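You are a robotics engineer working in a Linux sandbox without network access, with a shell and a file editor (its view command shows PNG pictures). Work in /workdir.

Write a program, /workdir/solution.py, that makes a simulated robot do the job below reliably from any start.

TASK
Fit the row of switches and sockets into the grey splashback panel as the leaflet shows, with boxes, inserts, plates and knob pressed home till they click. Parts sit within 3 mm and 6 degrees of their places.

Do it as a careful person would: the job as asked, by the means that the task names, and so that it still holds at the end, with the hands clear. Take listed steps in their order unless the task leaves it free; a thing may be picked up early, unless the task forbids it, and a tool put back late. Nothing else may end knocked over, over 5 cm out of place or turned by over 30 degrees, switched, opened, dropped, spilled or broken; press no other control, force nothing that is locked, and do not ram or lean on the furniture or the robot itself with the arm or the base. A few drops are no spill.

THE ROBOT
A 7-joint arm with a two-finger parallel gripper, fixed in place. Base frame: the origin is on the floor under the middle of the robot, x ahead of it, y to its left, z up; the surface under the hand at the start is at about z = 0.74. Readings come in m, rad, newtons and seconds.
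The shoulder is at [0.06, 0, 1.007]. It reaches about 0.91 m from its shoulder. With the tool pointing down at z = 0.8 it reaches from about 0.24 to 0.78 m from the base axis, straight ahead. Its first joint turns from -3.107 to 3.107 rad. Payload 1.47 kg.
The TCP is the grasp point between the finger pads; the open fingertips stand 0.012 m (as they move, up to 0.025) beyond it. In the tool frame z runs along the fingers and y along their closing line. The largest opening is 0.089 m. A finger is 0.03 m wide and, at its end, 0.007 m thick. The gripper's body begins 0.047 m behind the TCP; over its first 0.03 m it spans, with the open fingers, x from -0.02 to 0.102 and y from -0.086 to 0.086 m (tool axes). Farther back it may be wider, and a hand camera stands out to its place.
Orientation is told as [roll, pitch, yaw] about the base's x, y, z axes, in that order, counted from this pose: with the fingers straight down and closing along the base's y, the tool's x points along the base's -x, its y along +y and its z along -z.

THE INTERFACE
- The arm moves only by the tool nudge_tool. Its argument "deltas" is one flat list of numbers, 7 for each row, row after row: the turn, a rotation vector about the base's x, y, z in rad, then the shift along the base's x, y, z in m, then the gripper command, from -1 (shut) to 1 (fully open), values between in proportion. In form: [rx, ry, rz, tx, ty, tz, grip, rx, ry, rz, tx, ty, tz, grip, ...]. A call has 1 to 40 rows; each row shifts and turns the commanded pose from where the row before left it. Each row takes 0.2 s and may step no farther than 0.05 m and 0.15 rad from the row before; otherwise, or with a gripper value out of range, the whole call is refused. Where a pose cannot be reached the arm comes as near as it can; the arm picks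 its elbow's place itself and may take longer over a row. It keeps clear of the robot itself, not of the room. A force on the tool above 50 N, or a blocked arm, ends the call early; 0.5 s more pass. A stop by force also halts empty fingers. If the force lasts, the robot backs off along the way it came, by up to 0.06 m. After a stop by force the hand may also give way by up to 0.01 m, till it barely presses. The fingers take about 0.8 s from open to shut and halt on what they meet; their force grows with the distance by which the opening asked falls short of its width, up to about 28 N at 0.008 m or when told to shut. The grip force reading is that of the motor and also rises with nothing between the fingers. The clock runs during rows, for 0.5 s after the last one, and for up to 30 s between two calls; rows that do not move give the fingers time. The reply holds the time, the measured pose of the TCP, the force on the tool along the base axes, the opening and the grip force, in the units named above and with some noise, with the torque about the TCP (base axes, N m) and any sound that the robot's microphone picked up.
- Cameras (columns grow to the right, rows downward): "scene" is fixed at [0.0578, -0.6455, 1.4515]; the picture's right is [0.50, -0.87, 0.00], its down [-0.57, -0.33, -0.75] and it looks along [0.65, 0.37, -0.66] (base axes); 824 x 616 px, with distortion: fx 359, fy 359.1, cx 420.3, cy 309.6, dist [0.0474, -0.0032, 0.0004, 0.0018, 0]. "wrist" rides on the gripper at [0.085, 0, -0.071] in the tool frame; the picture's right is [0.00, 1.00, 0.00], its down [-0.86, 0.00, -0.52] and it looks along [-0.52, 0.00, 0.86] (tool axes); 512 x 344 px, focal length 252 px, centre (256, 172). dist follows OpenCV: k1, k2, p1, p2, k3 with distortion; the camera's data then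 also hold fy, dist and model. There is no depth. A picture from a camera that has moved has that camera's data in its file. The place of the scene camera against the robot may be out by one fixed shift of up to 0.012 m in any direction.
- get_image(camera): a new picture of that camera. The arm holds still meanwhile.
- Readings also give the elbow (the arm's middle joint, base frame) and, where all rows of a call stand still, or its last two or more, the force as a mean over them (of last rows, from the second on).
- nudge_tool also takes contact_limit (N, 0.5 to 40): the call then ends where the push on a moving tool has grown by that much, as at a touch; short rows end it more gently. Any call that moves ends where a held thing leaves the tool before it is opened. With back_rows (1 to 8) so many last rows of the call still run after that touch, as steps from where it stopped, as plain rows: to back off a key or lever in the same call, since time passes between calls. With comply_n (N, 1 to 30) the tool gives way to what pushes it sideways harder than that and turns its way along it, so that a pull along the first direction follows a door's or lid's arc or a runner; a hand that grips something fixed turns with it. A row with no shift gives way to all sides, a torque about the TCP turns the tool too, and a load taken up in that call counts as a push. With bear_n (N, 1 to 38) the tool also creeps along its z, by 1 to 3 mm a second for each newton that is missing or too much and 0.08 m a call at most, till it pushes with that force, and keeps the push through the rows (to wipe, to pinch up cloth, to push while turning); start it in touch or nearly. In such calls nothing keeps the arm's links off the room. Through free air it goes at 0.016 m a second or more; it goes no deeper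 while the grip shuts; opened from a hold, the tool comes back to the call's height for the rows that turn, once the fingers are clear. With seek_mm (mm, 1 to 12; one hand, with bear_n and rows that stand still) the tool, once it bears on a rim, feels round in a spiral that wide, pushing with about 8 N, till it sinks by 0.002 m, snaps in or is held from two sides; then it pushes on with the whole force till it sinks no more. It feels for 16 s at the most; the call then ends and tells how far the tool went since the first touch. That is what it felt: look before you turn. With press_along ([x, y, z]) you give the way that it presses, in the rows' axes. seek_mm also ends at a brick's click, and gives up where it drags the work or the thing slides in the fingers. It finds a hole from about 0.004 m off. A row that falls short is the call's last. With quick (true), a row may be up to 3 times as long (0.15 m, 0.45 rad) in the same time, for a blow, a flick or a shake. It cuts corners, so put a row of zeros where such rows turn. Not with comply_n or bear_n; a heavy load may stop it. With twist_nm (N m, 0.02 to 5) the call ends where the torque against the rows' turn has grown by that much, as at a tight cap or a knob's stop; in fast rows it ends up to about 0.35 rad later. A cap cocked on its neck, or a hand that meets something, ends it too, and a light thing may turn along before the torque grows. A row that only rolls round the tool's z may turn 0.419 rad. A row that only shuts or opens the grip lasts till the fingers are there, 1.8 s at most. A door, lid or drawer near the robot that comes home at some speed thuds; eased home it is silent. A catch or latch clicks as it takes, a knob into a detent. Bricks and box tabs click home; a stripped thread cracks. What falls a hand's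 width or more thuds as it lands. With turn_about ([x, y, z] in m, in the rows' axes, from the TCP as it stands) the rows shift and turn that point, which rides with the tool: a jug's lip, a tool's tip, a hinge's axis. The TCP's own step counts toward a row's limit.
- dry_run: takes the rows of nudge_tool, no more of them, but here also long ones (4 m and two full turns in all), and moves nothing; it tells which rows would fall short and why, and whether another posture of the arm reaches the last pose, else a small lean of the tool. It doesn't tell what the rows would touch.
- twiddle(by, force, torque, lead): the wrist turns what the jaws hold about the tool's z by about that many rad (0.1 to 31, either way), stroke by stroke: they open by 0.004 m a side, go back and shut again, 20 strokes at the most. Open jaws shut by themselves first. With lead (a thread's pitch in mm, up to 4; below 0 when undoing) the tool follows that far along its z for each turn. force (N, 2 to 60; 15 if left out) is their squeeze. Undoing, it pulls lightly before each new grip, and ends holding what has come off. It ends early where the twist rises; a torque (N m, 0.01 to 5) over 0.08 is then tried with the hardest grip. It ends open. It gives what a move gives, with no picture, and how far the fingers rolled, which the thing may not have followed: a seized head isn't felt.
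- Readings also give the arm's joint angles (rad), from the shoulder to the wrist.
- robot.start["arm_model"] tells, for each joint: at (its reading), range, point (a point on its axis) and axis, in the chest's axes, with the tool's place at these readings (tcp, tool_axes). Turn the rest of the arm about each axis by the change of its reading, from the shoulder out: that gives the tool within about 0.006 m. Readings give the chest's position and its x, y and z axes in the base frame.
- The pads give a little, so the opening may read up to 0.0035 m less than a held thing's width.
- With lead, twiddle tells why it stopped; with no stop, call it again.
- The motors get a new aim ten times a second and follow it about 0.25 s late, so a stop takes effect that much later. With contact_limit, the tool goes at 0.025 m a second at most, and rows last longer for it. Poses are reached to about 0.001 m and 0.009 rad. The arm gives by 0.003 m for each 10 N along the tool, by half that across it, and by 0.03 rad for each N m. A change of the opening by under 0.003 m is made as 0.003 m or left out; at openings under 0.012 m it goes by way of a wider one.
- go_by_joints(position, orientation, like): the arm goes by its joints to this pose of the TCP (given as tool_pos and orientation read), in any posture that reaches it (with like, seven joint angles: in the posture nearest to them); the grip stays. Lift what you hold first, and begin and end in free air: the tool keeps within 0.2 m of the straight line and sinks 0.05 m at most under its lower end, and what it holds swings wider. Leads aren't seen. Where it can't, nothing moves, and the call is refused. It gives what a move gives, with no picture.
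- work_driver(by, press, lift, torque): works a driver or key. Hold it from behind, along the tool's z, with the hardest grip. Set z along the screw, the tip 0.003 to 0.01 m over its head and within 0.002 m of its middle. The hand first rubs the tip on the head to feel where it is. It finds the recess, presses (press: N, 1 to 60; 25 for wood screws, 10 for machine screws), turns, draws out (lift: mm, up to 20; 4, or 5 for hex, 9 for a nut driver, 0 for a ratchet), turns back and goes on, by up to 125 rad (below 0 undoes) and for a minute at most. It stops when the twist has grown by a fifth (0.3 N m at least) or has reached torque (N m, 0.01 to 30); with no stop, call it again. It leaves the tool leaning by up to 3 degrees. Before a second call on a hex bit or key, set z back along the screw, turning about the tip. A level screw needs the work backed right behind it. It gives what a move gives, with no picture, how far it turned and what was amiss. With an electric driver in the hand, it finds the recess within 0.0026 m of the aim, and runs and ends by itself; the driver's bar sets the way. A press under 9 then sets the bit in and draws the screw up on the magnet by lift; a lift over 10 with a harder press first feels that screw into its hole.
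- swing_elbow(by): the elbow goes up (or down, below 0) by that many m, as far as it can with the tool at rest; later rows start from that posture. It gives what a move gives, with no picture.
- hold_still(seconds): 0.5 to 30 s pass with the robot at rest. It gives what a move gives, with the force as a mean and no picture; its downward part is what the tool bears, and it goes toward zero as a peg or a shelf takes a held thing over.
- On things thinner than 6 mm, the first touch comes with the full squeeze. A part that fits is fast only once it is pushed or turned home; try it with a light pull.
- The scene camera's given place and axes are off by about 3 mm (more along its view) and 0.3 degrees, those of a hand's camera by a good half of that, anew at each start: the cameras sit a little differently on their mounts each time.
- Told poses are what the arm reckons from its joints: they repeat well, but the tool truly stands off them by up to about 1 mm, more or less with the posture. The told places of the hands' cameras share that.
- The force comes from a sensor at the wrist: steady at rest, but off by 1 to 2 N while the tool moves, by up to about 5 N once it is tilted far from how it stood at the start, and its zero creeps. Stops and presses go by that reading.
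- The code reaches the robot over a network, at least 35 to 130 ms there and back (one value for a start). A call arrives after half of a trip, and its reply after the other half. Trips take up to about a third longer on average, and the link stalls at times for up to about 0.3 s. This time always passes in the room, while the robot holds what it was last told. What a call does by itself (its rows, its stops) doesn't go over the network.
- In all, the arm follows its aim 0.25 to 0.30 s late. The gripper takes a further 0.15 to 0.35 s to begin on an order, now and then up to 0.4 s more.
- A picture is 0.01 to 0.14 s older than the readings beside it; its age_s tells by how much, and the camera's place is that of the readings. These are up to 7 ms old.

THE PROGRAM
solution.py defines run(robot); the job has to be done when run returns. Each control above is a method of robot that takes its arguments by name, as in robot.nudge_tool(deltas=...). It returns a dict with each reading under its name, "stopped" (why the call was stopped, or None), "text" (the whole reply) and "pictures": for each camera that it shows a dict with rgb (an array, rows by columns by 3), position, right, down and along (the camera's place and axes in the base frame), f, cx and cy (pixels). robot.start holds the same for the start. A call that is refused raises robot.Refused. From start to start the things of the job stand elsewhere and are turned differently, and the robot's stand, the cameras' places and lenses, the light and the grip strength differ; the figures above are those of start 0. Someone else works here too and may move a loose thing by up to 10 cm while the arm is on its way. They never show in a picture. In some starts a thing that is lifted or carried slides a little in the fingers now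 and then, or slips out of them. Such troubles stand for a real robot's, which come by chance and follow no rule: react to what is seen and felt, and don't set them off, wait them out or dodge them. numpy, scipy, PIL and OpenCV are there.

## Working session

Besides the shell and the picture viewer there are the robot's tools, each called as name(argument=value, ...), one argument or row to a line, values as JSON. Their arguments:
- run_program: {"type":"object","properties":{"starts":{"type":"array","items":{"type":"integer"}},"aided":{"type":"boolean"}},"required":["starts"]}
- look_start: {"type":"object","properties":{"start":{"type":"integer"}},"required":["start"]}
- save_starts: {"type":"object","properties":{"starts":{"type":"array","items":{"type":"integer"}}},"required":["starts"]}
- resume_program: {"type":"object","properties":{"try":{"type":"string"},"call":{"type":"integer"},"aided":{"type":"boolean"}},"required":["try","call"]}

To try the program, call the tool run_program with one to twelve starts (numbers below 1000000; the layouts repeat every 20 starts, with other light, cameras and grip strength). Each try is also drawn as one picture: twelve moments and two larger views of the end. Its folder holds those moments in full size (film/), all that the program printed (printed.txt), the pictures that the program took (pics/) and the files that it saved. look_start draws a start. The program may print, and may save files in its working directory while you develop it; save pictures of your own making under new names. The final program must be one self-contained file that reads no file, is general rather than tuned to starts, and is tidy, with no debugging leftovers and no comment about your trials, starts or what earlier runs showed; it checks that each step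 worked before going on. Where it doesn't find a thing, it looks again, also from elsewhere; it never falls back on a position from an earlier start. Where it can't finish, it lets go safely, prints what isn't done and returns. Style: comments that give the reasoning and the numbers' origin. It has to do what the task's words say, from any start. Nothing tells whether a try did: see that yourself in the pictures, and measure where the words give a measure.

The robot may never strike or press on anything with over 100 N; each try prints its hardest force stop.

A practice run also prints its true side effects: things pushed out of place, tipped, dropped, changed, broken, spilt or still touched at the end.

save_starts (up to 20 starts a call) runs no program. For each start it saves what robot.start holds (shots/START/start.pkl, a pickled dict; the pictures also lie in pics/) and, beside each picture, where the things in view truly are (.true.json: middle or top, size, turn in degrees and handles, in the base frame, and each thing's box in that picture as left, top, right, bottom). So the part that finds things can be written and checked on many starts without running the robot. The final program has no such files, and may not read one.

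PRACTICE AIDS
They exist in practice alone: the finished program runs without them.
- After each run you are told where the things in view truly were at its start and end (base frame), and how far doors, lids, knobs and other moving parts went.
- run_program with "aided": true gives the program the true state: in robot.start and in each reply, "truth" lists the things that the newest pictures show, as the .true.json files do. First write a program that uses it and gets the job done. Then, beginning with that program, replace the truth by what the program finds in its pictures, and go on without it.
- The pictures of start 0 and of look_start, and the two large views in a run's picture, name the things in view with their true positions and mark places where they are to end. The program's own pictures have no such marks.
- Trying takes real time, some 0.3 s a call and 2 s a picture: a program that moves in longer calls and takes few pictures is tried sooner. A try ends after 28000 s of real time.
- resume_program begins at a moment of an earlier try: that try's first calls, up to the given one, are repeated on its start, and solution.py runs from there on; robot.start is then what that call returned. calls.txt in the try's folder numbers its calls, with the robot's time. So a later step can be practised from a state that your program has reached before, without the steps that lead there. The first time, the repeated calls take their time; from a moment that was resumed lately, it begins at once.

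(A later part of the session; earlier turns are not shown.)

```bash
        change = np.abs(end - start)
        length = np.hypot(change[0] * max(start[1], end[1]), change[1]) + 2 * bulge
        turn = np.linalg.norm(change[3:5]) + abs((end - start)[[0, 5]].sum())
        n = int(max(length / (0.035 if self.held is None else 0.02), turn / 0.13)) + 1
        stations = np.linspace(start, end, n + 1)
        stations[:, 1] -= bulge * np.sin(np.linspace(0, np.pi, n + 1))
        poses = [from_polar(c) for c in stations]
        points = np.array([q + body @ axes.T for q, axes in poses])
        floor = np.full(points.shape[:2], TABLE + (0.075 if self.held is None else 0.045))
        for thing in self.obstacles(but=self.leaflet):
            near = flat_distance(thing.local(points), thing.kind.half) < 0.03
            floor[near] = np.maximum(floor[near], thing.p[2] + thing.kind.height + 0.012)
        heights = stations[:, 2] + np.maximum((floor - points[..., 2]).max(1), 0)
        apart = np.abs(np.subtract.outer(np.arange(n + 1), np.arange(n + 1)))
        heights = (heights - 0.015 * apart).max(1)          # climb ahead of what is high
        return [(at_height(q, z), axes) for (q, axes), z in zip(poses, heights)]

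    def travel(self, p, R):
        """Up, over and down to p, R, keeping off the leaflet."""
        body = self.body()

        def room(route):
            points = np.array([q + body @ axes.T for q, axes in route[1:-1] or route])
            return self.leaflet.distance(points).min() if self.leaflet else 1.0

        routes = [self.route(p, R, 0.0)]
        for bulge in (0.03, 0.07, 0.12):
            if room(routes[-1]) < 0.015:
                routes.append(self.route(p, R, bulge))
        arrived = self.arm.follow(max(routes, key=room) + [(p, R)])
        self.check_hold()
        if not arrived:
            raise Trouble("the arm was stopped on its way")

    def check_hold(self):
        if self.held is not None and self.arm.opening < self.held.kind.fit.width - 0.01:
            thing, self.held = self.held.moved(self.arm.p, self.arm.R), None
            raise Dropped(thing)

    def measure_panel(self):
        """Finds the panel and the leaflet, and calibrates the camera on the panel."""
        arm = self.arm
        arm.line(at_height(arm.p, max(arm.p[2], TABLE + 0.32)))
        ahead = azimuth(arm.p)
        arm.unwind(at_height(SHOULDER + 0.45 * unit(ahead), TABLE + 0.32))
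        colours = []
        for r, turn in product((0.52, 0.62), (0.0, -0.4, 0.4, -0.8, 0.8, -1.2, 1.2, -1.6, 1.6)):
            picture = self.look_down(ahead + turn, r).picture
            colours.append(bench_colour(picture["rgb"]))
            self.gains = BENCH_TINT / np.median([c / c[1] for c in colours], axis=0)
            self.panel = find_panel(View(picture, (arm.p, arm.R), arm.opening, self.gains))
            if self.panel:
                break
        else:
            raise Trouble("the panel is not to be seen")
        panel = self.panel = find_panel(self.look_down(azimuth(self.panel.p), 0.52)) or self.panel
        for r in (0.64, 0.56, 0.68):
            self.leaflet = self.leaflet or find_leaflet(self.look_down(azimuth(panel.p), r), panel)

        # Views from three sides part the mount's errors from the panel's place; one that leans
        # and one from nearer by part its shift from its turn.
        back, views = panel.yaw + np.pi / 2, []
        for turn, lean, distance in ((0.0, 0.35, 0.25), (1.57, 0.0, 0.27), (0.0, 0.0, 0.27),
                                     (-1.57, 0.0, 0.27), (0.0, 0.0, 0.2)):
            R = tool_axes(back + turn, lean)
            p = panel.p + PANEL_HEIGHT * UP - R @ (distance * CAMERA_ALONG + CAMERA_AT)
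            if reachable(p, R):
                self.travel(p, R)
                views.append(self.look())

        # A light touch on the board gives its height as the arm reckons it.
        arm.set_opening(0.0)
        self.travel(panel.world([0.0, -0.052, PANEL_HEIGHT + 0.012 + tip_length(0.0)]),
                    tool_axes(back))
        if arm.feel_down(0.02, limit=4.0) or abs(arm.tip_height - TABLE - PANEL_HEIGHT) > 0.005:
            raise Trouble("the panel is not where it was seen")
        panel.p[2] = arm.tip_height - PANEL_HEIGHT
        arm.rise(0.02)
        self.mount = calibrate(views, panel)

    def survey(self):
        """Looks over the whole bench, each time from other places."""
        self.arm.set_opening(MAX_OPENING)
        turns = azimuth(self.panel.p) + 0.42 * np.arange(-2, 3) + (0, 0.2, -0.2)[self.surveys % 3]
        near = (0.5, 0.44, 0.55)[self.surveys % 3]
        self.surveys += 1
        for r, azimuths in ((near, turns), (0.66, turns[::-1])):
            for az in azimuths:
                view = self.look_down(az, r)
                self.notice(view, view.at, 0.36)
        if self.ground is None:         # wherever a part has lain there is bench to put one on
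            self.ground = Delaunay(np.vstack([t.corners() if t is self.panel else t.p
                                              for t in self.obstacles(but=self.leaflet)])[:, :2])

    def notice(self, view, centre, span):
        """Brings the list of loose parts up to date round `centre`; gives those seen now."""
        seen = [thing for group in GROUPS if any(map(self.still_wanted, group))
                for thing in view.find(group, centre, span, TABLE, [self.panel])
                if self.still_wanted(thing.kind) and thing.score > 0.35
                and not (self.leaflet and self.leaflet.distance(thing.p) < 0)]
        for old in self.loose:
            # What is not found again where it should be in plain sight becomes doubtful.
            if (np.abs(old.p - centre)[:2].max() < span - 0.04
                    and view.sees(old.corners() + old.kind.height * UP, [self.panel]).all()):
                old.match *= 0.6
        for thing in sorted(seen, key=lambda t: -t.score):
            clash = [old for old in self.loose
                     if min(old.distance(thing.p), thing.distance(old.p)) < 0.005]
            if all(old.score < thing.score for old in clash):
                self.loose = [old for old in self.loose if old not in clash] + [thing]
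        self.loose = [thing for thing in self.loose if thing.score > 0.15]
        return [thing for thing in seen if thing in self.loose]


EOF
cat >> src/00_head.py <<'EOF'
EOF
python3 - <<'EOF'
p='/workdir/src/00_head.py'; s=open(p).read()
s=s.rstrip()+'''


class Dropped(Trouble):
    """A part has left the fingers."""

    def __init__(self, thing):
        super().__init__(f"the {thing.kind.name} slipped out of the fingers")
        self.thing = thing


'''
open(p,'w').write(s)
EOF
cat > src/50_handle.py <<'EOF'
# ---------------------------------------------------------------------------------------------
# Gripping.  A part is fitted from an upright grip.  One that lies out of reach of that, or too
# near something else, is first taken with a leaning or off-centre grip and laid on a free spot.
# ---------------------------------------------------------------------------------------------
Grasp = namedtuple("Grasp", "p R opening upright")


class Handler(Bench):
    def fitting_axes(self, held, goal):
        """The tool's axes that bring a held part to `goal`, the least twisted of those in reach."""
        if held.kind.round:
            level = rot(np.cross(held.R[:, 2], -UP))        # undoes a tilt in the fingers
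            options = [tool_axes(self.panel.yaw + np.pi / 2) @ level]
        else:
            options = [goal.R @ rot_z(2 * np.pi * way / held.kind.ways) @ held.R.T
                       for way in range(held.kind.ways)]
        options = [(abs(to_polar(goal.p, R)[5]), R) for R in options]
        twist, R = min(options, key=lambda option: option[0])
        return R if twist < TWIST_LIMIT - 0.3 else None

    def grip_pose(self, thing, heading, lean, shift):
        """Where the pads cover the part's middle (moved by `shift`) with their lowest corner at
        the height that the kind allows."""
        kind, R = thing.kind, tool_axes(heading, lean)
        low = kind.fit.tips if lean == 0 or kind in INSERTS else kind.fit.tips / 2 + 0.001
        depth, slope = kind.outlines[0].top - low, np.tan(abs(lean)) + 1e-6
        inward = (min(depth / slope, 0.03 * np.cos(lean)) - depth * slope) / 2
        side = 1.0 if lean >= 0 else -1.0
        corner = thing.p + (shift - side * inward) * unit(heading) + low * UP
        return corner - R @ [-side * 0.015, 0.0, tip_length(kind.fit.width)], R

    def plan_grasp(self, thing, goal):
        """The best free grip on a part that is to go to `goal`, or None."""
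        kind, width = thing.kind, thing.kind.fit.width
        obstacles = [o for o in self.obstacles(but=thing) if o.distance(thing.p) < 0.2]
        if kind.round:
            headings, skews, shifts = azimuth(thing.p) + np.arange(-11, 12) / 4, [0.0], [0.0, 0.007]
        else:
            headings = thing.yaw + np.arange(np.pi / 2, 2.4 * np.pi, kind.repeats)
            skews, shifts = [0.0, 0.15, -0.15, 0.3, -0.3], [0.0, 0.007, 0.014]
        shifts = shifts + [-shift for shift in shifts[1:]]
        hands = {gap: hand_points(width + 2 * gap) for gap in (0.008, 0.004)}
        for upright in (True, False):
            best, least = None, np.inf
            for heading, skew, lean, shift in product(
                    headings, [0.0] if upright else skews,
                    [0.0] if upright else np.arange(-7, 8) * 0.14, shifts[:]):
                p, R = self.grip_pose(thing, heading + skew, lean, shift)
                cost = (2 * abs(lean) + 4 * abs(skew) + 60 * abs(shift)
                        + 0.2 * abs(to_polar(p, R)[5]))
                if cost > least or not (reachable(p, R) and reachable(p + 0.07 * UP, R)):
                    continue
                if upright:
                    fitting = self.fitting_axes(thing.seen_from(p, R), goal)
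                    if fitting is None or abs(shift) > 0.01:
                        continue
                    cost += 0.2 * abs(to_polar(goal.p, fitting)[5])
                # The part should not be hidden behind the panel in the last look at it.
                cost += 1.5 * np.mean(screened(thing.corners(), p + HOVER * UP + R @ CAMERA_AT,
                                               self.panel))
                for gap, hand in hands.items():
                    points = p + hand @ R.T
                    room = min([0.012] + [o.distance(points).min() for o in obstacles])
                    total = cost + 120 * (0.012 - room) + 150 * (0.008 - gap)
                    if room > 0.002 and points[-40:, 2].min() > TABLE + 0.012 and total < least:
                        best, least = Grasp(p, R, width + 2 * gap, upright), total
            if best:
                return best
        return None

    def approach(self, thing, goal):
        """Goes over a part and looks at it again, until the grip suits what is seen.  Gives the
        part and the grip, or None if it is not there."""
        grasp = self.plan_grasp(thing, goal)
        for _ in range(4):
            if grasp is None:
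                raise Trouble(f"there is no room to grip the {thing.kind.name}")
            self.arm.set_opening(MAX_OPENING)
            self.travel(grasp.p + HOVER * UP, grasp.R)
            seen = [t for t in self.notice(self.look(), thing.p, 0.16) if t.kind is thing.kind]
            if not seen:
                self.loose = [t for t in self.loose if t is not thing]
                return None
            thing = max(seen, key=lambda t: t.score - 3 * np.linalg.norm(t.p - thing.p))
            last, grasp = grasp, self.plan_grasp(thing, goal)
            if grasp and thing.score > 0.55 and np.linalg.norm(grasp.p - last.p) < 0.03:
                return thing, grasp
        self.loose.remove(thing)
        return None

    def grip(self, thing, grasp):
        """Lowers the open fingers round the part, shuts them and checks what they hold."""
        arm, width = self.arm, thing.kind.fit.width
        arm.set_opening(grasp.opening)
        self.travel(grasp.p + 0.055 * UP, grasp.R)
        arm.settle(*arm.aim)
        if not arm.line(grasp.p, step=0.005, contact_limit=6.0) and arm.p[2] > grasp.p[2] + 0.002:
            arm.rise(0.05)
            raise Trouble(f"the fingers met something beside the {thing.kind.name}")
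        arm.set_opening(0.0)
        if abs(arm.opening - width) > 0.005:
            arm.set_opening(max(grasp.opening, arm.opening + 0.006))
            arm.rise(0.05)
            raise Trouble(f"the fingers did not close on the {thing.kind.name} as they should")
        self.loose.remove(thing)
        # The pads centre the part and square it up.
        held = thing.seen_from(arm.p, arm.R)
        held.p[1] = 0.0
        if not thing.kind.round:
            askew = wrap(thing.yaw - np.arctan2(arm.R[1, 1], arm.R[0, 1]), np.pi / 2)
            held.R = arm.R.T @ rot_z(-askew) @ thing.R
        self.held = held

    def let_go(self, gap=0.004):
        """Opens the fingers and lifts them off the part; gives the part."""
        arm = self.arm
        thing, self.held = self.held.moved(arm.p, arm.R), None
        arm.set_opening(min(arm.opening + 2 * gap, MAX_OPENING))
        arm.rise(0.03, step=0.01)
        return thing

    def lay_aside(self):
        """Lays the held part on the nearest spot with room round it for an upright grip."""
        arm, thing = self.arm, self.held.moved(self.arm.p, self.arm.R)
        obstacles, stance = self.obstacles(), to_polar(*arm.aim)
        spots = ground_grid(self.panel.p, 0.7, 0.02, TABLE).reshape(-1, 3)
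        reach = np.linalg.norm((spots - SHOULDER)[:, :2], axis=1)
        room = np.min([o.distance(spots) for o in obstacles], 0) - np.max(thing.kind.half)
        cost = np.linalg.norm(spots - thing.p, axis=1) - 8 * np.minimum(room, 0.055)
        usable = (self.ground.find_simplex(spots[:, :2]) >= 0) & (reach < 0.69) & (room > 0.01)
        for spot in spots[usable][np.argsort(cost[usable])]:
            R = rot_z(azimuth(spot) - stance[0]) @ arm.aim[1]
            p = spot - R @ self.held.p
            if reachable(p, R) and self.clearance(p + self.body() @ R.T, obstacles) > 0.008:
                break
        else:
            raise Trouble(f"there is no free spot for the {thing.kind.name}")
        self.travel(p + 0.012 * UP, R)
        arm.feel_down(0.016, limit=3.0)
        self.check_hold()
        thing = self.let_go()
        thing = Thing(thing.kind, at_height(thing.p, TABLE), rot_z(thing.yaw))
        thing.match = thing.likeness = thing.visible = 1.0
        self.loose.append(thing)

    def fetch(self, goal):
        """Ends with a part of the goal's kind in an upright grip."""
        surveys = 0
        for _ in range(12):
            candidates = self.candidates(goal.kind)
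            if not candidates:
                if surveys == 2:
                    break
                surveys += 1
                self.survey()
                continue
            # Of the boxes, take the one nearest to the robot: that makes room for the others.
            sure = candidates[:self.still_wanted(goal.kind)]
            found = self.approach(min(sure, key=lambda t: radius(t.p) - t.score), goal)
            if found:
                self.grip(*found)
                if found[1].upright:
                    return
                self.lay_aside()
        raise Missing(f"the {goal.kind.name} is not to be found")


EOF
cat > src/60_fit.py <<'EOF'
# ---------------------------------------------------------------------------------------------
# Fitting.
# ---------------------------------------------------------------------------------------------
# The leaflet's steps, with each part's place in the row from left to right.
STEPS = [[(BOX, x) for x in SLOTS], list(zip(INSERTS, SLOTS)), [(FRAME, 0.0)],
         list(zip(PLATES, SLOTS)), [(KNOB, SLOTS[1])]]


class Fitter(Handler):
    def measure_held(self, goal):
        """Looks at the part in the fingers, in front of the row so that it stands out."""
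        arm, kind = self.arm, self.held.kind
        R = self.fitting_axes(self.held, goal)
        self.travel(goal.world([0.0, -0.09, 0.1 - kind.fit.seat]) - R @ self.held.p, R)
        view = self.look()
        view.show_between_fingers()
        # It can slide along the pads and turn about their closing line, and hardly otherwise.
        freedom = np.r_[np.abs(self.held.R.T) @ [0.002, 0.0004, 0.0015],
                        np.abs(self.held.R.T) @ [0.04 if kind is BOX else 0.01, 0.04, 0.01]]
        best = None
        for slid, pitch in product((0.0, 0.004, -0.004), (0.0, 0.12, -0.12)):
            guess = Thing(kind, self.held.p + slid * UP, self.held.R).moved(np.zeros(3), rot([0, pitch, 0]))
            guess.p += tip_length(arm.opening) * (UP - rot([0, pitch, 0]) @ UP)
            thing = view.fit(guess.moved(arm.p, arm.R), freedom, reaches=(9, 6, 4, 2.5, 1.5, 1.5))
            if best is None or thing.match > best.match + 0.05:
                best = thing
            if best.match > 0.8:
                break
        if best.match > 0.45:
            self.held = best.seen_from(arm.p, arm.R)
        return best.match > 0.45

    def lower_in(self, goal):
        """Lowers the held part into its place, feeling for it if it lands on the rim.  Tells
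        whether it went in."""
        arm, fit = self.arm, self.held.kind.fit
        R = self.fitting_axes(self.held, goal)
        seated = goal.p - R @ self.held.p
        self.travel(seated + (fit.rim + 0.004 - fit.seat) * UP, R)
        arm.settle(*arm.aim)

        def short():
            return arm.p[2] - seated[2] - (fit.release - fit.seat)

        arm.feel_down(short() + 0.001)
        self.check_hold()
        if short() > 0.0035:
            arm.bear(9.0, seek_mm=4.0)
            arm.ease()
            self.check_hold()
            if short() > 0.0035:
                arm.feel_down(short() + 0.001)
        return short() < 0.0035

    def press_home(self, goal):
        """Presses on the part's middle, harder step by step, until it clicks."""
        arm, fit = self.arm, goal.kind.fit
        arm.rise(max(goal.p[2] + goal.kind.height + 0.012 - arm.tip_height, 0.0))
        arm.set_opening(fit.spread)
        pad = goal.world([0.0, 0.0, fit.pad])
        arm.settle(at_height(pad, arm.p[2]), arm.aim[1])
        if arm.feel_down(arm.tip_height - pad[2] + 0.005, limit=4.0):
            arm.rise(0.05)
            raise Trouble(f"the {goal.kind.name} is not in its place")
        if arm.tip_height < pad[2] + 0.008:
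            for force in (22.0, 30.0, 38.0):
                if not arm.clicked:
                    arm.bear(force)
        proud = arm.tip_height - pad[2]
        arm.ease()
        arm.rise(goal.kind.height - fit.pad + 0.02)
        if not arm.clicked or abs(proud) > 0.003:
            raise Trouble(f"the {goal.kind.name} did not click home")

    def bed_frame(self, goal):
        """The frame has no catch: it drops over the inserts' metal plates.  Feels both ends, and
        rubs one that stands high about until it drops."""
        arm = self.arm
        arm.set_opening(0.0)
        for x in (-0.141, 0.141, -0.141, 0.141):
            pad = goal.world([x, 0.0, FRAME.height])
            self.travel(pad + (0.012 + tip_length(0.0)) * UP, tool_axes(goal.yaw + np.pi / 2))
            arm.feel_down(0.018, limit=4.0)
            high = arm.tip_height - pad[2]
            log('frame end', x, high)
            arm.rise(0.015)
            if x > 0:
                break

    def fit_part(self, goal):
        self.fetch(goal)
        self.arm.clicked = False
        for _ in range(3):
            self.measure_held(goal)
            if self.lower_in(goal):
                break
            self.arm.rise(0.03, step=0.01)
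        else:
            self.lay_aside()
            raise Trouble(f"the {goal.kind.name} does not go in")
        self.let_go(0.0025 if goal.kind is FRAME else 0.004)
        self.fitted.append(goal)
        if goal.kind is FRAME:
            self.bed_frame(goal)
        else:
            self.press_home(goal)

    def do_job(self):
        """Gives the names of the parts that could not be fitted."""
        self.measure_panel()
        self.survey()
        for step in STEPS:
            for kind, x in step:
                goal = Thing(kind, self.panel.world([x, 0.0, kind.fit.seat]), self.panel.R)
                for _ in range(5):
                    try:
                        self.fit_part(goal)
                        break
                    except Missing as trouble:
                        print(trouble)
                        return
                    except Trouble as trouble:
                        print(trouble)
                        if goal in self.fitted:
                            break
                        if self.held:
                            self.lay_aside()


def run(robot):
    fitter = Fitter(robot)
    try:
        fitter.do_job()
    except Trouble as trouble:
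        print(trouble)
    fitter.arm.set_opening(MAX_OPENING)
    fitter.look_down(azimuth(fitter.panel.p), radius(fitter.panel.p))
EOF
python3 - <<'EOF'
p='/workdir/src/00_head.py'; s=open(p).read()
s=s.replace('''class Dropped(''','''class Missing(Trouble):
    """A part is not to be found, or cannot be got at."""


class Dropped(''')
open(p,'w').write(s)
p='/workdir/src/50_handle.py'; s=open(p).read()
s=s.replace('''Grasp = namedtuple''','''HOVER = 0.09                # the last look at a part is from this far above its grip
Grasp = namedtuple''')
open(p,'w').write(s)
p='/workdir/src/30_vision.py'; s=open(p).read()
a=s.index('        clear = np.zeros(rgb.shape[:2]'); b=s.index('    def set_mount')
s=s[:a]+'''        self.tool, self.opening, self.between_fingers = tool, opening, False
        clear = np.zeros(rgb.shape[:2], np.uint8)
        clear[3:-3, 3:-3] = 1
        half, tip = opening / 2, tip_length(opening)
        pad = [(half, tip), (half + 0.007, tip), (half, tip - 0.04), (half + 0.015, tip - 0.04)]
        link = [(half - 0.002, tip - 0.038), (half + 0.015, tip - 0.038), (half + 0.04, -0.055),
                (max(half - 0.02, 0), -0.055)]
        for side in (-1, 1):
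            for profile in (pad, link):
                corners = np.array([(x, side * y, z) for y, z in profile for x in (-0.015, 0.015)])
                uv = self.project(tool[0] + corners @ tool[1].T)
                cv2.fillConvexPoly(clear, cv2.convexHull(np.round(uv).astype(np.int32)), 0)
        self.clear = cv2.erode(clear, np.ones((7, 7), np.uint8)).astype(np.float32)

    def show_between_fingers(self):
        """For a held part: the camera looks between the pads, so they hide nothing there."""
        self.between_fingers = True

'''+s[b:]
a=s.index('    def sees('); b=s.index('    def mix(')
s=s[:a]+'''    def sees(self, points, screens=()):
        seen = sample(self.clear, self.project(points)) > 0.9
        if self.between_fingers:
            q = (points - self.tool[0]) @ self.tool[1]
            seen |= (np.abs(q[..., 1]) < self.opening / 2 + 0.002) & (np.abs(q[..., 0]) < 0.03)
        for screen in screens:
            seen &= ~screened(points, self.at, screen)
        return seen

'''+s[b:]
s=s.replace('''class View:''','''def screened(points, eye, screen):
    """Which of the points a thing hides from an eye above it."""
    rise = (screen.p[2] + screen.kind.height - points[..., 2]) / (eye[2] - points[..., 2])
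    return (rise > 0) & np.any([screen.distance(points + (share * rise)[..., None] * (eye - points))
                                < 0.001 for share in (0.33, 0.66, 0.98)], axis=0)


class View:''')
open(p,'w').write(s)
EOF
cat > tmp/dev.py <<'EOF'

# ------------------------------------------------------------------ dev harness
import pickle,time,traceback,functools
np.set_printoptions(precision=1,suppress=True,linewidth=200)
_L=open('log.txt','w'); _D={'n':0,'calls':0,'truth':None,'job':None,'t':0}
def _f(x):
    if isinstance(x,(float,np.floating)): return '%.4f'%x
    return str(x)
def log(*a): print('[%d|%.0f]'%(_D['calls'],_D['t']),*map(_f,a),file=_L,flush=True)
_print=print
def print(*a,**k):
    _print(*a,**k)
    if 'file' not in k: log('PRINT',*a)
class _Robot:
    def __init__(s,r): s._r=r; s.start=r.start; s.Refused=r.Refused
    def __getattr__(s,name):
        f=getattr(s._r,name)
        def g(**k):
            r=f(**k); _D['calls']+=1; _D['t']=r.get('t',_D['t'])
            if 'truth' in r: _D['truth']=r['truth']
            st=r.get('stopped')
            if st and 'changed by as much' not in st: log('STOPPED',name,st[:230])
            if r.get('heard'): log('heard',r['heard'])
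            if 'short' in r['text'] or 'seek_mm' in k: log('TEXT',r['text'].split('chest axes')[-1].split('\n',1)[-1][:400].replace('\n',' / '))
            if name=='get_image':
                j=_D['job']; _D['n']+=1; a=j.arm; who=[f.name for f in traceback.extract_stack()[:-1] if f.name not in('look','w','look_down')][-1]
                pickle.dump(dict(pic=r['pictures'][k['camera']],truth=r.get('truth'),reply={k:v for k,v in a.reply.items() if k not in('truth','pictures')},tag=who,mount=j.mount,gains=j.gains,panel=j.panel and (j.panel.p,j.panel.R),held=j.held and (j.held.kind.name,j.held.p,j.held.R),fitted=[(t.kind.name,t.p) for t in j.fitted]),open('d_%03d_%s.pkl'%(_D['n'],who),'wb'))
            return r
        return g
def _true(thing):
    key=thing.kind.name.split(); T=[t for t in _D['truth'] or [] if key[0] in t['name'] and key[-1] in t['name']]
    if not T: return None
    return min(T,key=lambda t:np.linalg.norm(t['centre']-thing.p))
def _err(thing):
    t=_true(thing)
    if t is None: return 'no truth'
    e=np.array(t['centre'])-thing.world([0,0,thing.kind.height/2])
    return 'true-est %s yaw %.1f tilt %s'%(_D['job'].panel.R.T@e*1e3,0 if thing.kind.round else np.degrees(wrap(np.radians(t['yaw'])-thing.yaw,2*np.pi/thing.kind.ways)),t['tilt'])
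def _after(cls,name,fn):
    f=getattr(cls,name)
    def w(self,*a,**k):
        t0=time.time(); before=self.held if hasattr(self,'held') else None
        try: r=f(self,*a,**k)
        except Trouble as e: log('TROUBLE in',name,e); raise
        fn(self,r,a,before,time.time()-t0); return r
    setattr(cls,name,w)
def _mp(s,r,a,b,dt):
    log('panel',s.panel.p*1e3,'yaw',s.panel.yaw,'mount',s.mount*1e3,'gains',np.round(s.gains,3)*100,'%.0fs'%dt)
_after(Fitter,'measure_panel',_mp)
def _sv(s,r,a,b,dt):
    log('survey %.0fs'%dt,[(t.kind.name[:5],round(float(t.score),2)) for t in s.loose])
_after(Fitter,'survey',_sv)
def _ap(s,r,a,b,dt):
    if not r: log('approach',a[0].kind.name,'NOT THERE'); return
    t,g=r; c=to_polar(g.p,g.R)
    log('approach #%d'%_D['n'],t.kind.name,'score %.2f'%t.score,_err(t),'r %.2f lean %.2f twist %.2f'%(c[1],np.hypot(c[3],c[4]),c[5]),'open %.0f'%(g.opening*1e3),'upright' if g.upright else 'RELOCATE','%.1fs'%dt)
_after(Fitter,'approach',_ap)
_after(Fitter,'grip',lambda s,r,a,b,dt:log('  grip %.1f'%(s.arm.opening*1e3),'F',s.arm.force,'q',np.array(s.arm.reply['joint angles'])))
def _mh(s,r,a,b,dt):
    t=s.held.moved(s.arm.p,s.arm.R)
    log('  held #%d'%_D['n'],r,'shift',(s.held.p-b.p)*1e3,'turn',turn_between(b.R,s.held.R)*1e3,_err(t),'open %.1f'%(s.arm.opening*1e3))
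_after(Fitter,'measure_held',_mh)
def _li(s,r,a,b,dt):
    t=s.held.moved(s.arm.p,s.arm.R); log('  lower',r,a[0].local(t.p)*1e3,'F',s.arm.force)
_after(Fitter,'lower_in',_li)
_after(Fitter,'press_home',lambda s,r,a,b,dt:log('  pressed',_err(a[0])))
_after(Fitter,'lay_aside',lambda s,r,a,b,dt:log('  laid aside at',s.panel.local(s.loose[-1].p)*1e3))
_bear=Arm.bear
def _b(s,force,**k):
    z=s.tip_height; _bear(s,force,**k); log('    bear',force,k,'tip %.1f -> %.1f'%((z-_D['job'].panel.p[2])*1e3,(s.tip_height-_D['job'].panel.p[2])*1e3),s.force)
Arm.bear=_b
_init=Fitter.__init__
def _i(s,robot): _D['job']=s; _init(s,robot)
Fitter.__init__=_i
_run=run
def run(robot):
    t0=time.time()
    try: _run(_Robot(robot))
    except Exception: log(traceback.format_exc()); raise
    j=_D['job']; bad=[]
    if _D['truth']:
        L=[t for t in _D['truth'] if t['name']=='leaflet']
        if L and j.leaflet: log('leaflet est-true',j.panel.R.T@(j.leaflet.p-L[0]['centre'])*1e3,'yaw',np.degrees(wrap(j.leaflet.yaw-np.radians(L[0]['yaw']),np.pi)))
        for step in STEPS[2:]:
            for kind,x in step:
                g=Thing(kind,j.panel.world([x,0,kind.fit.seat]),j.panel.R); t=_true(g); log('final',kind.name,_err(g),t and t['foot_top_z'])
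                if t is None or np.linalg.norm(t['centre']-g.world([0,0,kind.height/2]))>0.002 or t['tilt']>1 or (not kind.round and abs(wrap(np.radians(t['yaw'])-g.yaw,2*np.pi/kind.ways))>.05): bad.append(kind.name)
    log('RESULT','fitted',len(j.fitted),'bad',bad,'real %.0fs'%(time.time()-t0))
EOF
tmp/mk.sh tmp/dev.py && python3 -c "import solution" && rm -f log.txt
```

```text
(no output)
```

run_program(
  starts=[116],
  aided=true,
)

```text
start 116: the program ran to its end; ended at 784 s after 471 calls; force stops 0; side effects: none; picture: runs/017_start116/film.png
truly, at the start (base frame, m): cover frame middle [0.454, 0.04, 0.746], turned -90.0 degrees; flush box middle [0.425, 0.292, 0.758], turned 142.0 degrees; flush box middle [0.426, 0.444, 0.758], turned 173.0 degrees; flush box middle [0.7, -0.085, 0.758], turned -21.0 degrees; flush box middle [0.523, 0.43, 0.758], turned 12.0 degrees; red light switch insert middle [0.556, -0.262, 0.758], turned 91.0 degrees; blue dimmer insert middle [0.414, -0.235, 0.766], turned 75.0 degrees; black socket insert middle [0.531, -0.385, 0.758], turned -94.0 degrees; green aerial insert middle [0.429, -0.351, 0.758], turned 14.0 degrees; rocker plate middle [0.642, -0.447, 0.748], turned 28.0 degrees; dimmer plate middle [0.593, 0.287, 0.746], turned 170.0 degrees; socket plate middle [0.661, -0.327, 0.748], turned -14.0 degrees; aerial plate middle [0.705, 0.28, 0.748], turned 169.0 degrees; dimmer knob middle [0.548, -0.482, 0.747], turned 139.0 degrees
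truly, at the end (base frame, m): cover frame middle [0.568, -0.019, 0.803], turned -90.0 degrees; blue dimmer insert middle [0.568, 0.017, 0.801], turned 90.0 degrees; green aerial insert middle [0.568, -0.126, 0.793], turned 90.0 degrees; rocker plate middle [0.568, 0.087, 0.812], turned -90.0 degrees; dimmer plate middle [0.568, 0.017, 0.81], turned -180.0 degrees; socket plate middle [0.568, -0.055, 0.814], turned 90.0 degrees; aerial plate middle [0.568, -0.126, 0.812], turned 90.0 degrees; dimmer knob middle [0.568, 0.017, 0.824], turned -176.0 degrees; leaflet middle [0.899, -0.029, 0.873], turned -95.0 degrees
the box did not click home
the socket plate did not click home
```

```bash
cd /workdir && cut -c1-210 runs/017*/log.txt
```

```text
[26|44] panel [567.9 -20.6 740.1] yaw -1.5707 mount [-0.1 -0.4 -2.3 -1.5  0.3  0.7] gains [ 98.2 100.  102.5] 31s
[47|87] survey 43s [('black', 1.0), ('blue ', 0.91), ('knob', 0.19), ('cover', 0.75), ('knob', 0.38), ('knob', 0.17), ('knob', 0.19), ('box', 0.96), ('box', 1.0), ('box', 1.0), ('knob', 0.38), ('socke', 0.21), 
[49|96] approach #21 box score 1.00 true-est [-0.3  0.3 -0.5] yaw 0.0 tilt 0 r 0.47 lean 0.00 twist -0.00 open 86 upright 5.2s
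[55|106]   grip 67.5 F [ 0.1 -0.3  0. ] q [ 0.3  0.3  0.4  2.2 -0.2  0.6  0.2]
[57|110]   held #22 True shift [-0.4  0.2  0.9] turn [-4.1  3.1  0. ] true-est [0.1 0.6 0.5] yaw 0.0 tilt 0 open 67.5
[60|115]   lower True [-0.5 -0.1 17.9] F [ 0.1  0.  -0.4]
[70|131] heard snap
[70|131]     bear 22.0000 {} tip 26.2 -> 24.7 [-10.7  -3.1  23.3]
[72|133]   pressed true-est [-0.1  0.2 -0.3] yaw 0.0 tilt 0
[75|138] approach #23 box score 0.98 true-est [-0.4  0.2 -0.5] yaw 0.0 tilt 0 r 0.57 lean 0.00 twist -0.25 open 86 upright 4.0s
[83|150]   grip 67.5 F [-0.1 -0.1 -0.3] q [ 0.5  0.6  0.4  1.8 -0.3  0.8  0.5]
[85|157]   held #24 True shift [-0.4  0.3  0. ] turn [-0.  8.  0.] true-est [-0.4 -0.5 -0.5] yaw 0.0 tilt 0 open 67.5
[91|165]   lower True [ 0.1 -0.3 17.4] F [-0.2 -0.2 -0.1]
[101|180]     bear 22.0000 {} tip 26.4 -> 25.7 [-10.7   0.2  22.9]
[102|182] heard snap
[102|182]     bear 30.0000 {} tip 25.7 -> 24.4 [-16.    0.2  30.3]
[104|184]   pressed true-est [-0.1  0.2 -0.3] yaw 0.0 tilt 0
[107|190] approach #25 box score 0.98 true-est [-0.7 -0.2 -0.5] yaw 0.0 tilt 0 r 0.63 lean 0.00 twist 0.00 open 86 upright 4.6s
[114|201]   grip 69.6 F [0.8 0.1 2.5] q [ 0.5  0.8  0.3  1.5 -0.3  0.9  0.2]
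[116|208]   held #26 True shift [ 0.7  0.  -0.2] turn [-0.8  8.2  0. ] true-est [-0.8 -0.2  0. ] yaw 0.0 tilt 0 open 69.6
[123|222] STOPPED nudge_tool stopped in row 4: it sank and bears again, or is held from two sides; the commanded pose is now the measured one
[123|222] TEXT stopped in row 4: it sank and bears again, or is held from two sides; the commanded pose is now the measured one
[123|222]     bear 9.0000 {'seek_mm': 4.0} tip 75.0 -> 68.7 [1.4 0.1 0.4]
[125|224]   lower False [ 0.5  5.1 24. ] F [ 0.4 -0.1  0.2]
[128|228]   held #27 True shift [-7.6 -0.2 -1.5] turn [  10.7 -223.3   -0.2] true-est [-0.9 -0.2  0. ] yaw 0.0 tilt 13 open 69.6
[134|236]   lower True [-0.5 -0.3 18.7] F [-0.4 -0.1  1.3]
[141|249]     bear 22.0000 {} tip 29.4 -> 10.5 [ 0.  -0.2 -0.3]
[142|250]     bear 30.0000 {} tip 10.5 -> 5.3 [-7.   0.6 27.3]
[143|252]     bear 38.0000 {} tip 5.3 -> 5.4 [-9.9  1.7 37.7]
[145|254] TROUBLE in press_home the box did not click home
[145|254] PRINT the box did not click home
[148|258] approach #28 box score 1.00 true-est [-0.5 -0.3 -0.5] yaw 0.0 tilt 0 r 0.65 lean 0.00 twist -0.00 open 86 upright 3.3s
[156|270]   grip 67.5 F [ 0.1 -0.3 -0.1] q [-0.1  0.8  0.   1.4 -0.   0.9  0. ]
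[158|274]   held #29 True shift [ 0.2  0.3 -0.1] turn [0.3 7.5 0. ] true-est [-0.   0.7  0.2] yaw 0.0 tilt 0 open 67.5
[164|282]   lower True [ 0.  -0.7 16.9] F [ 0.1 -0.2 -0.4]
[174|297] heard snap
[174|297]     bear 22.0000 {} tip 26.4 -> 24.6 [-10.2   3.1  21.8]
[176|299]   pressed true-est [-0.1  0.1 -0.3] yaw 0.0 tilt 0
[179|304] approach #30 red insert score 0.98 true-est [-0.9  0.3  0. ] yaw -0.4 tilt 0 r 0.56 lean 0.00 twist 0.51 open 58 upright 4.0s
[185|316]   grip 41.9 F [ 0.  -0.3  0.3] q [-0.4  0.5 -0.1  1.9  0.   0.8 -0.5]
[187|322]   held #31 True shift [-1.1  0.3  0.4] turn [2.1 5.3 2.1] true-est [-0.5  0.7  0.7] yaw -0.1 tilt 0 open 41.9
[193|331]   lower True [-0.2 -0.3  0.8] F [-0.6 -0.6  0.4]
[203|344] heard snap
[203|344]     bear 22.0000 {} tip 72.7 -> 71.2 [-10.5  -2.   22.5]
[205|346]   pressed true-est [-1.1  0.2 -0.1] yaw -0.0 tilt 0
[208|351] approach #32 blue insert score 0.97 true-est [-0.9  0.4  0. ] yaw -0.0 tilt 0 r 0.43 lean 0.00 twist 0.33 open 58 upright 4.9s
[216|364]   grip 41.9 F [ 0.1 -0.1  0.2] q [-0.4  0.2 -0.2  2.4  0.1  0.6 -0.4]
[218|368]   held #33 True shift [-0.8  0.1  0.9] turn [-2.6  1.2 -0.2] true-est [-0.6  0.6  1.1] yaw -0.1 tilt 0 open 41.9
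[224|376]   lower True [ 0.2 -0.2  0.4] F [-0.5  0.8 -0.1]
[234|389]     bear 22.0000 {} tip 72.6 -> 72.4 [-10.2  -0.4  23.6]
[235|391] heard snap
[235|391]     bear 30.0000 {} tip 72.4 -> 71.3 [-15.3  -0.5  30.1]
[237|394]   pressed true-est [-0.1  0.2 -0.1] yaw -0.0 tilt 0
[240|400] approach #34 black insert score 0.97 true-est [-0.3  0.1  0. ] yaw 0.3 tilt 0 r 0.61 lean 0.00 twist 0.61 open 58 upright 3.7s
[245|409]   grip 41.9 F [-0.1  0.   0. ] q [-0.6  0.7 -0.1  1.6  0.1  0.8 -0.7]
[247|414]   held #35 True shift [-0.4  0.3  0.2] turn [ 4.6 11.4  4.9] true-est [-0.3  0.7  0.2] yaw 0.6 tilt 0 open 41.9
[250|420]   lower True [-0.3 -0.2  1.4] F [-0.5 -0.2  1.6]
[260|433] heard snap
[260|433]     bear 22.0000 {} tip 72.5 -> 71.2 [-10.4   0.1  22.8]
[262|435]   pressed true-est [-1.1  0.1 -0.1] yaw -0.0 tilt 0
[265|440] approach #36 green insert score 0.94 true-est [-0.9  0.2  0. ] yaw -0.2 tilt 0 r 0.51 lean 0.00 twist -0.56 open 58 upright 3.6s
[270|449]   grip 41.9 F [-0.2  0.2 -0.1] q [-0.5  0.4 -0.3  2.1  0.2  0.7  0.4]
[272|453]   held #37 True shift [-0.4  0.4 -0. ] turn [ 5.  18.1  0.5] true-est [-0.4  0.8  0.3] yaw -0.0 tilt 0 open 41.9
[276|460]   lower True [-0.2  0.3  1.5] F [ 0.5 -0.4  2.1]
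[284|471] heard snap
[284|471]     bear 22.0000 {} tip 72.8 -> 71.3 [-11.3   1.9  22.1]
[286|473]   pressed true-est [-1.1  0.1 -0.1] yaw -0.0 tilt 0
[289|478] approach #38 cover frame score 0.92 true-est [-0.2 -0.1  0. ] yaw 0.2 tilt 0 r 0.40 lean 0.00 twist -0.10 open 31 upright 4.9s
[296|490]   grip 15.2 F [-0.2  0.1  0.2] q [-0.   0.1  0.1  2.5 -0.   0.5  0.1]
[298|492]   held #39 True shift [-0.   0.3 -0. ] turn [-0.9 -6.8  0.8] true-est [-0.6 -0.1  0.5] yaw 0.1 tilt 1 open 15.2
[301|497]   lower True [0.1 0.3 4.5] F [-0.6  0.3  2. ]
[302|498] heard pop, pop
[303|500] heard snap, snap
[306|505] frame end -0.1410 0.0004
[309|511] frame end 0.1410 0.0005
[313|517] approach #40 rocker plate score 1.00 true-est [-1.1  0.2  0.2] yaw 0.0 tilt 0 r 0.73 lean 0.14 twist -0.43 open 71 RELOCATE 3.6s
[321|529]   grip 54.4 F [-0.2 -0.1  0.3] q [-0.5  1.1 -0.3  0.9  0.2  1.   0.4]
[325|536]   laid aside at [359.8 -19.7  -0.1]
[328|542] approach #41 rocker plate score 1.00 true-est [-0.2  0.2  0.2] yaw 0.2 tilt 0 r 0.62 lean 0.00 twist 1.15 open 71 upright 3.7s
[336|553]   grip 54.7 F [ 0.3 -0.5  0.4] q [-0.7  0.7  0.   1.6 -0.   0.8 -1.1]
[338|560]   held #42 True shift [-0.2  0.   1.7] turn [ 10.3 -20.6  -1.2] true-est [ 0.8 -0.4  2.1] yaw 0.0 tilt 0 open 54.7
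[343|566]   lower True [-0.7 -0.2  1. ] F [1.  1.2 0.2]
[350|577] heard snap
[350|577]     bear 22.0000 {} tip 79.7 -> 77.9 [-10.5  -2.9  21.6]
[352|579]   pressed true-est [-1.1  0.2  0.1] yaw -0.0 tilt 0
[355|584] approach #43 dimmer plate score 1.00 true-est [-0.8 -0.5 -0.2] yaw -0.4 tilt 0 r 0.61 lean 0.00 twist -0.66 open 71 upright 2.9s
[360|593]   grip 54.4 F [ 0.1 -0.4  0.5] q [ 0.3  0.7  0.2  1.6 -0.2  0.8  0.8]
[362|598]   held #44 True shift [-0.3  0.1  0.3] turn [-7.8 -2.3 -3.4] true-est [-0.3  0.7  0.8] yaw -0.7 tilt 0 open 54.4
[365|603]   lower True [-1.1 -0.2  4.5] F [-0.1 -0.1  0.9]
[375|616] heard snap
[375|616]     bear 22.0000 {} tip 80.4 -> 76.4 [-10.1  -2.   22.4]
[377|618]   pressed true-est [-2.1  0.2 -0.4] yaw -0.0 tilt 0
[380|623] approach #45 socket plate score 1.00 true-est [-0.6 -0.1  0.3] yaw 0.4 tilt 0 r 0.68 lean 0.00 twist -1.32 open 71 upright 3.4s
[388|635]   grip 54.4 F [-0.1 -0.4  0.4] q [-0.4  1.  -0.2  1.1  0.2  1.1  1.2]
[390|640]   held #46 True shift [-1.4  0.4  0.7] turn [-1.2  1.8  3.5] true-est [-0.8  0.6  1.2] yaw 0.5 tilt 0 open 54.4
[397|665] TEXT : [[1.0, 0.0, 0.0001], [0.0, 1.0, 0.0], [-0.0001, 0.0, 1.0]]
[397|665]     bear 9.0000 {'seek_mm': 4.0} tip 75.0 -> 73.4 [1.3 0.2 8.6]
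[398|666]   lower True [-0.5 -0.5  3.4] F [ 4.1 -0.5  3. ]
[408|679] TROUBLE in press_home the socket plate did not click home
[408|679] PRINT the socket plate did not click home
[411|684] approach #47 aerial plate score 1.00 true-est [-0.4  0.3  0.3] yaw 0.0 tilt 0 r 0.70 lean 0.00 twist 0.97 open 71 upright 3.1s
[416|693]   grip 54.4 F [-0.1 -0.7  0.5] q [ 0.3  1.1  0.3  0.9 -0.3  1.1 -0.9]
[418|700]   held #48 True shift [-0.2  0.1  0.7] turn [ 2.1 -9.1 -1.4] true-est [-0.6  0.4  1.3] yaw 0.0 tilt 0 open 54.4
[421|705]   lower True [-0.4 -0.2  4.7] F [ 0.  -0.2  0.1]
[431|718]     bear 22.0000 {} tip 80.7 -> 80.2 [-8.6  1.6 22.5]
[432|719] heard snap
[432|719]     bear 30.0000 {} tip 80.2 -> 79.2 [-13.7   2.5  30.2]
[434|721]   pressed true-est [-1.1  0.1  0.2] yaw -0.0 tilt 0
[437|727] approach #49 knob score 0.84 true-est [-1.2 -0.3 -0.5] yaw 0.0 tilt 0 r 0.69 lean 0.00 twist -0.00 open 48 upright 3.6s
[445|738]   grip 32.0 F [-0.2 -0.5  0.8] q [-0.7  1.  -0.2  1.1  0.2  1.  -0.1]
[447|746]   held #50 True shift [-4.5  0.6  3.1] turn [ -8.7 -87.   -0.7] true-est [-0.6  3.4  3.7] yaw 0.0 tilt 0 open 32.0
[454|763] STOPPED nudge_tool stopped in row 4: it sank and bears again, or is held from two sides; the commanded pose is now the measured one
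[454|763] TEXT stopped in row 4: it sank and bears again, or is held from two sides; the commanded pose is now the measured one
[454|763]     bear 9.0000 {'seek_mm': 4.0} tip 90.0 -> 80.0 [ 0.1 -0.6  1.9]
[455|764]   lower True [-1.  -2.6 -3.2] F [ 0.1 -0.6  1.3]
[465|776]     bear 22.0000 {} tip 94.3 -> 92.5 [-11.4  -1.5  22.1]
[466|778] heard snap
[466|778]     bear 30.0000 {} tip 92.5 -> 92.3 [-14.8  -0.8  30.7]
[468|780]   pressed true-est [-2.1  0.2 -0.6] yaw 0.0 tilt 0
[471|784] leaflet est-true [-113.4  122.5   -4.4] yaw -0.6532
[471|784] final cover frame true-est [-1.6  0.1 -0.1] yaw -0.0 tilt 0 [0.797, 0.809]
[471|784] final rocker plate true-est [-1.1  0.2  0.1] yaw -0.0 tilt 0 [0.804, 0.819]
[471|784] final dimmer plate true-est [-2.1  0.2 -0.4] yaw -0.0 tilt 0 [0.804, 0.816]
[471|784] final socket plate true-est [-1.1  0.1  2.2] yaw -0.0 tilt 8 [0.802, 0.825]
[471|784] final aerial plate true-est [-1.1  0.1  0.2] yaw -0.0 tilt 0 [0.804, 0.819]
[471|784] final knob true-est [-2.1  0.2 -0.6] yaw 0.0 tilt 0 [0.817, 0.832]
[471|784] RESULT fitted 14 bad ['dimmer plate', 'socket plate', 'knob'] real 659s
```

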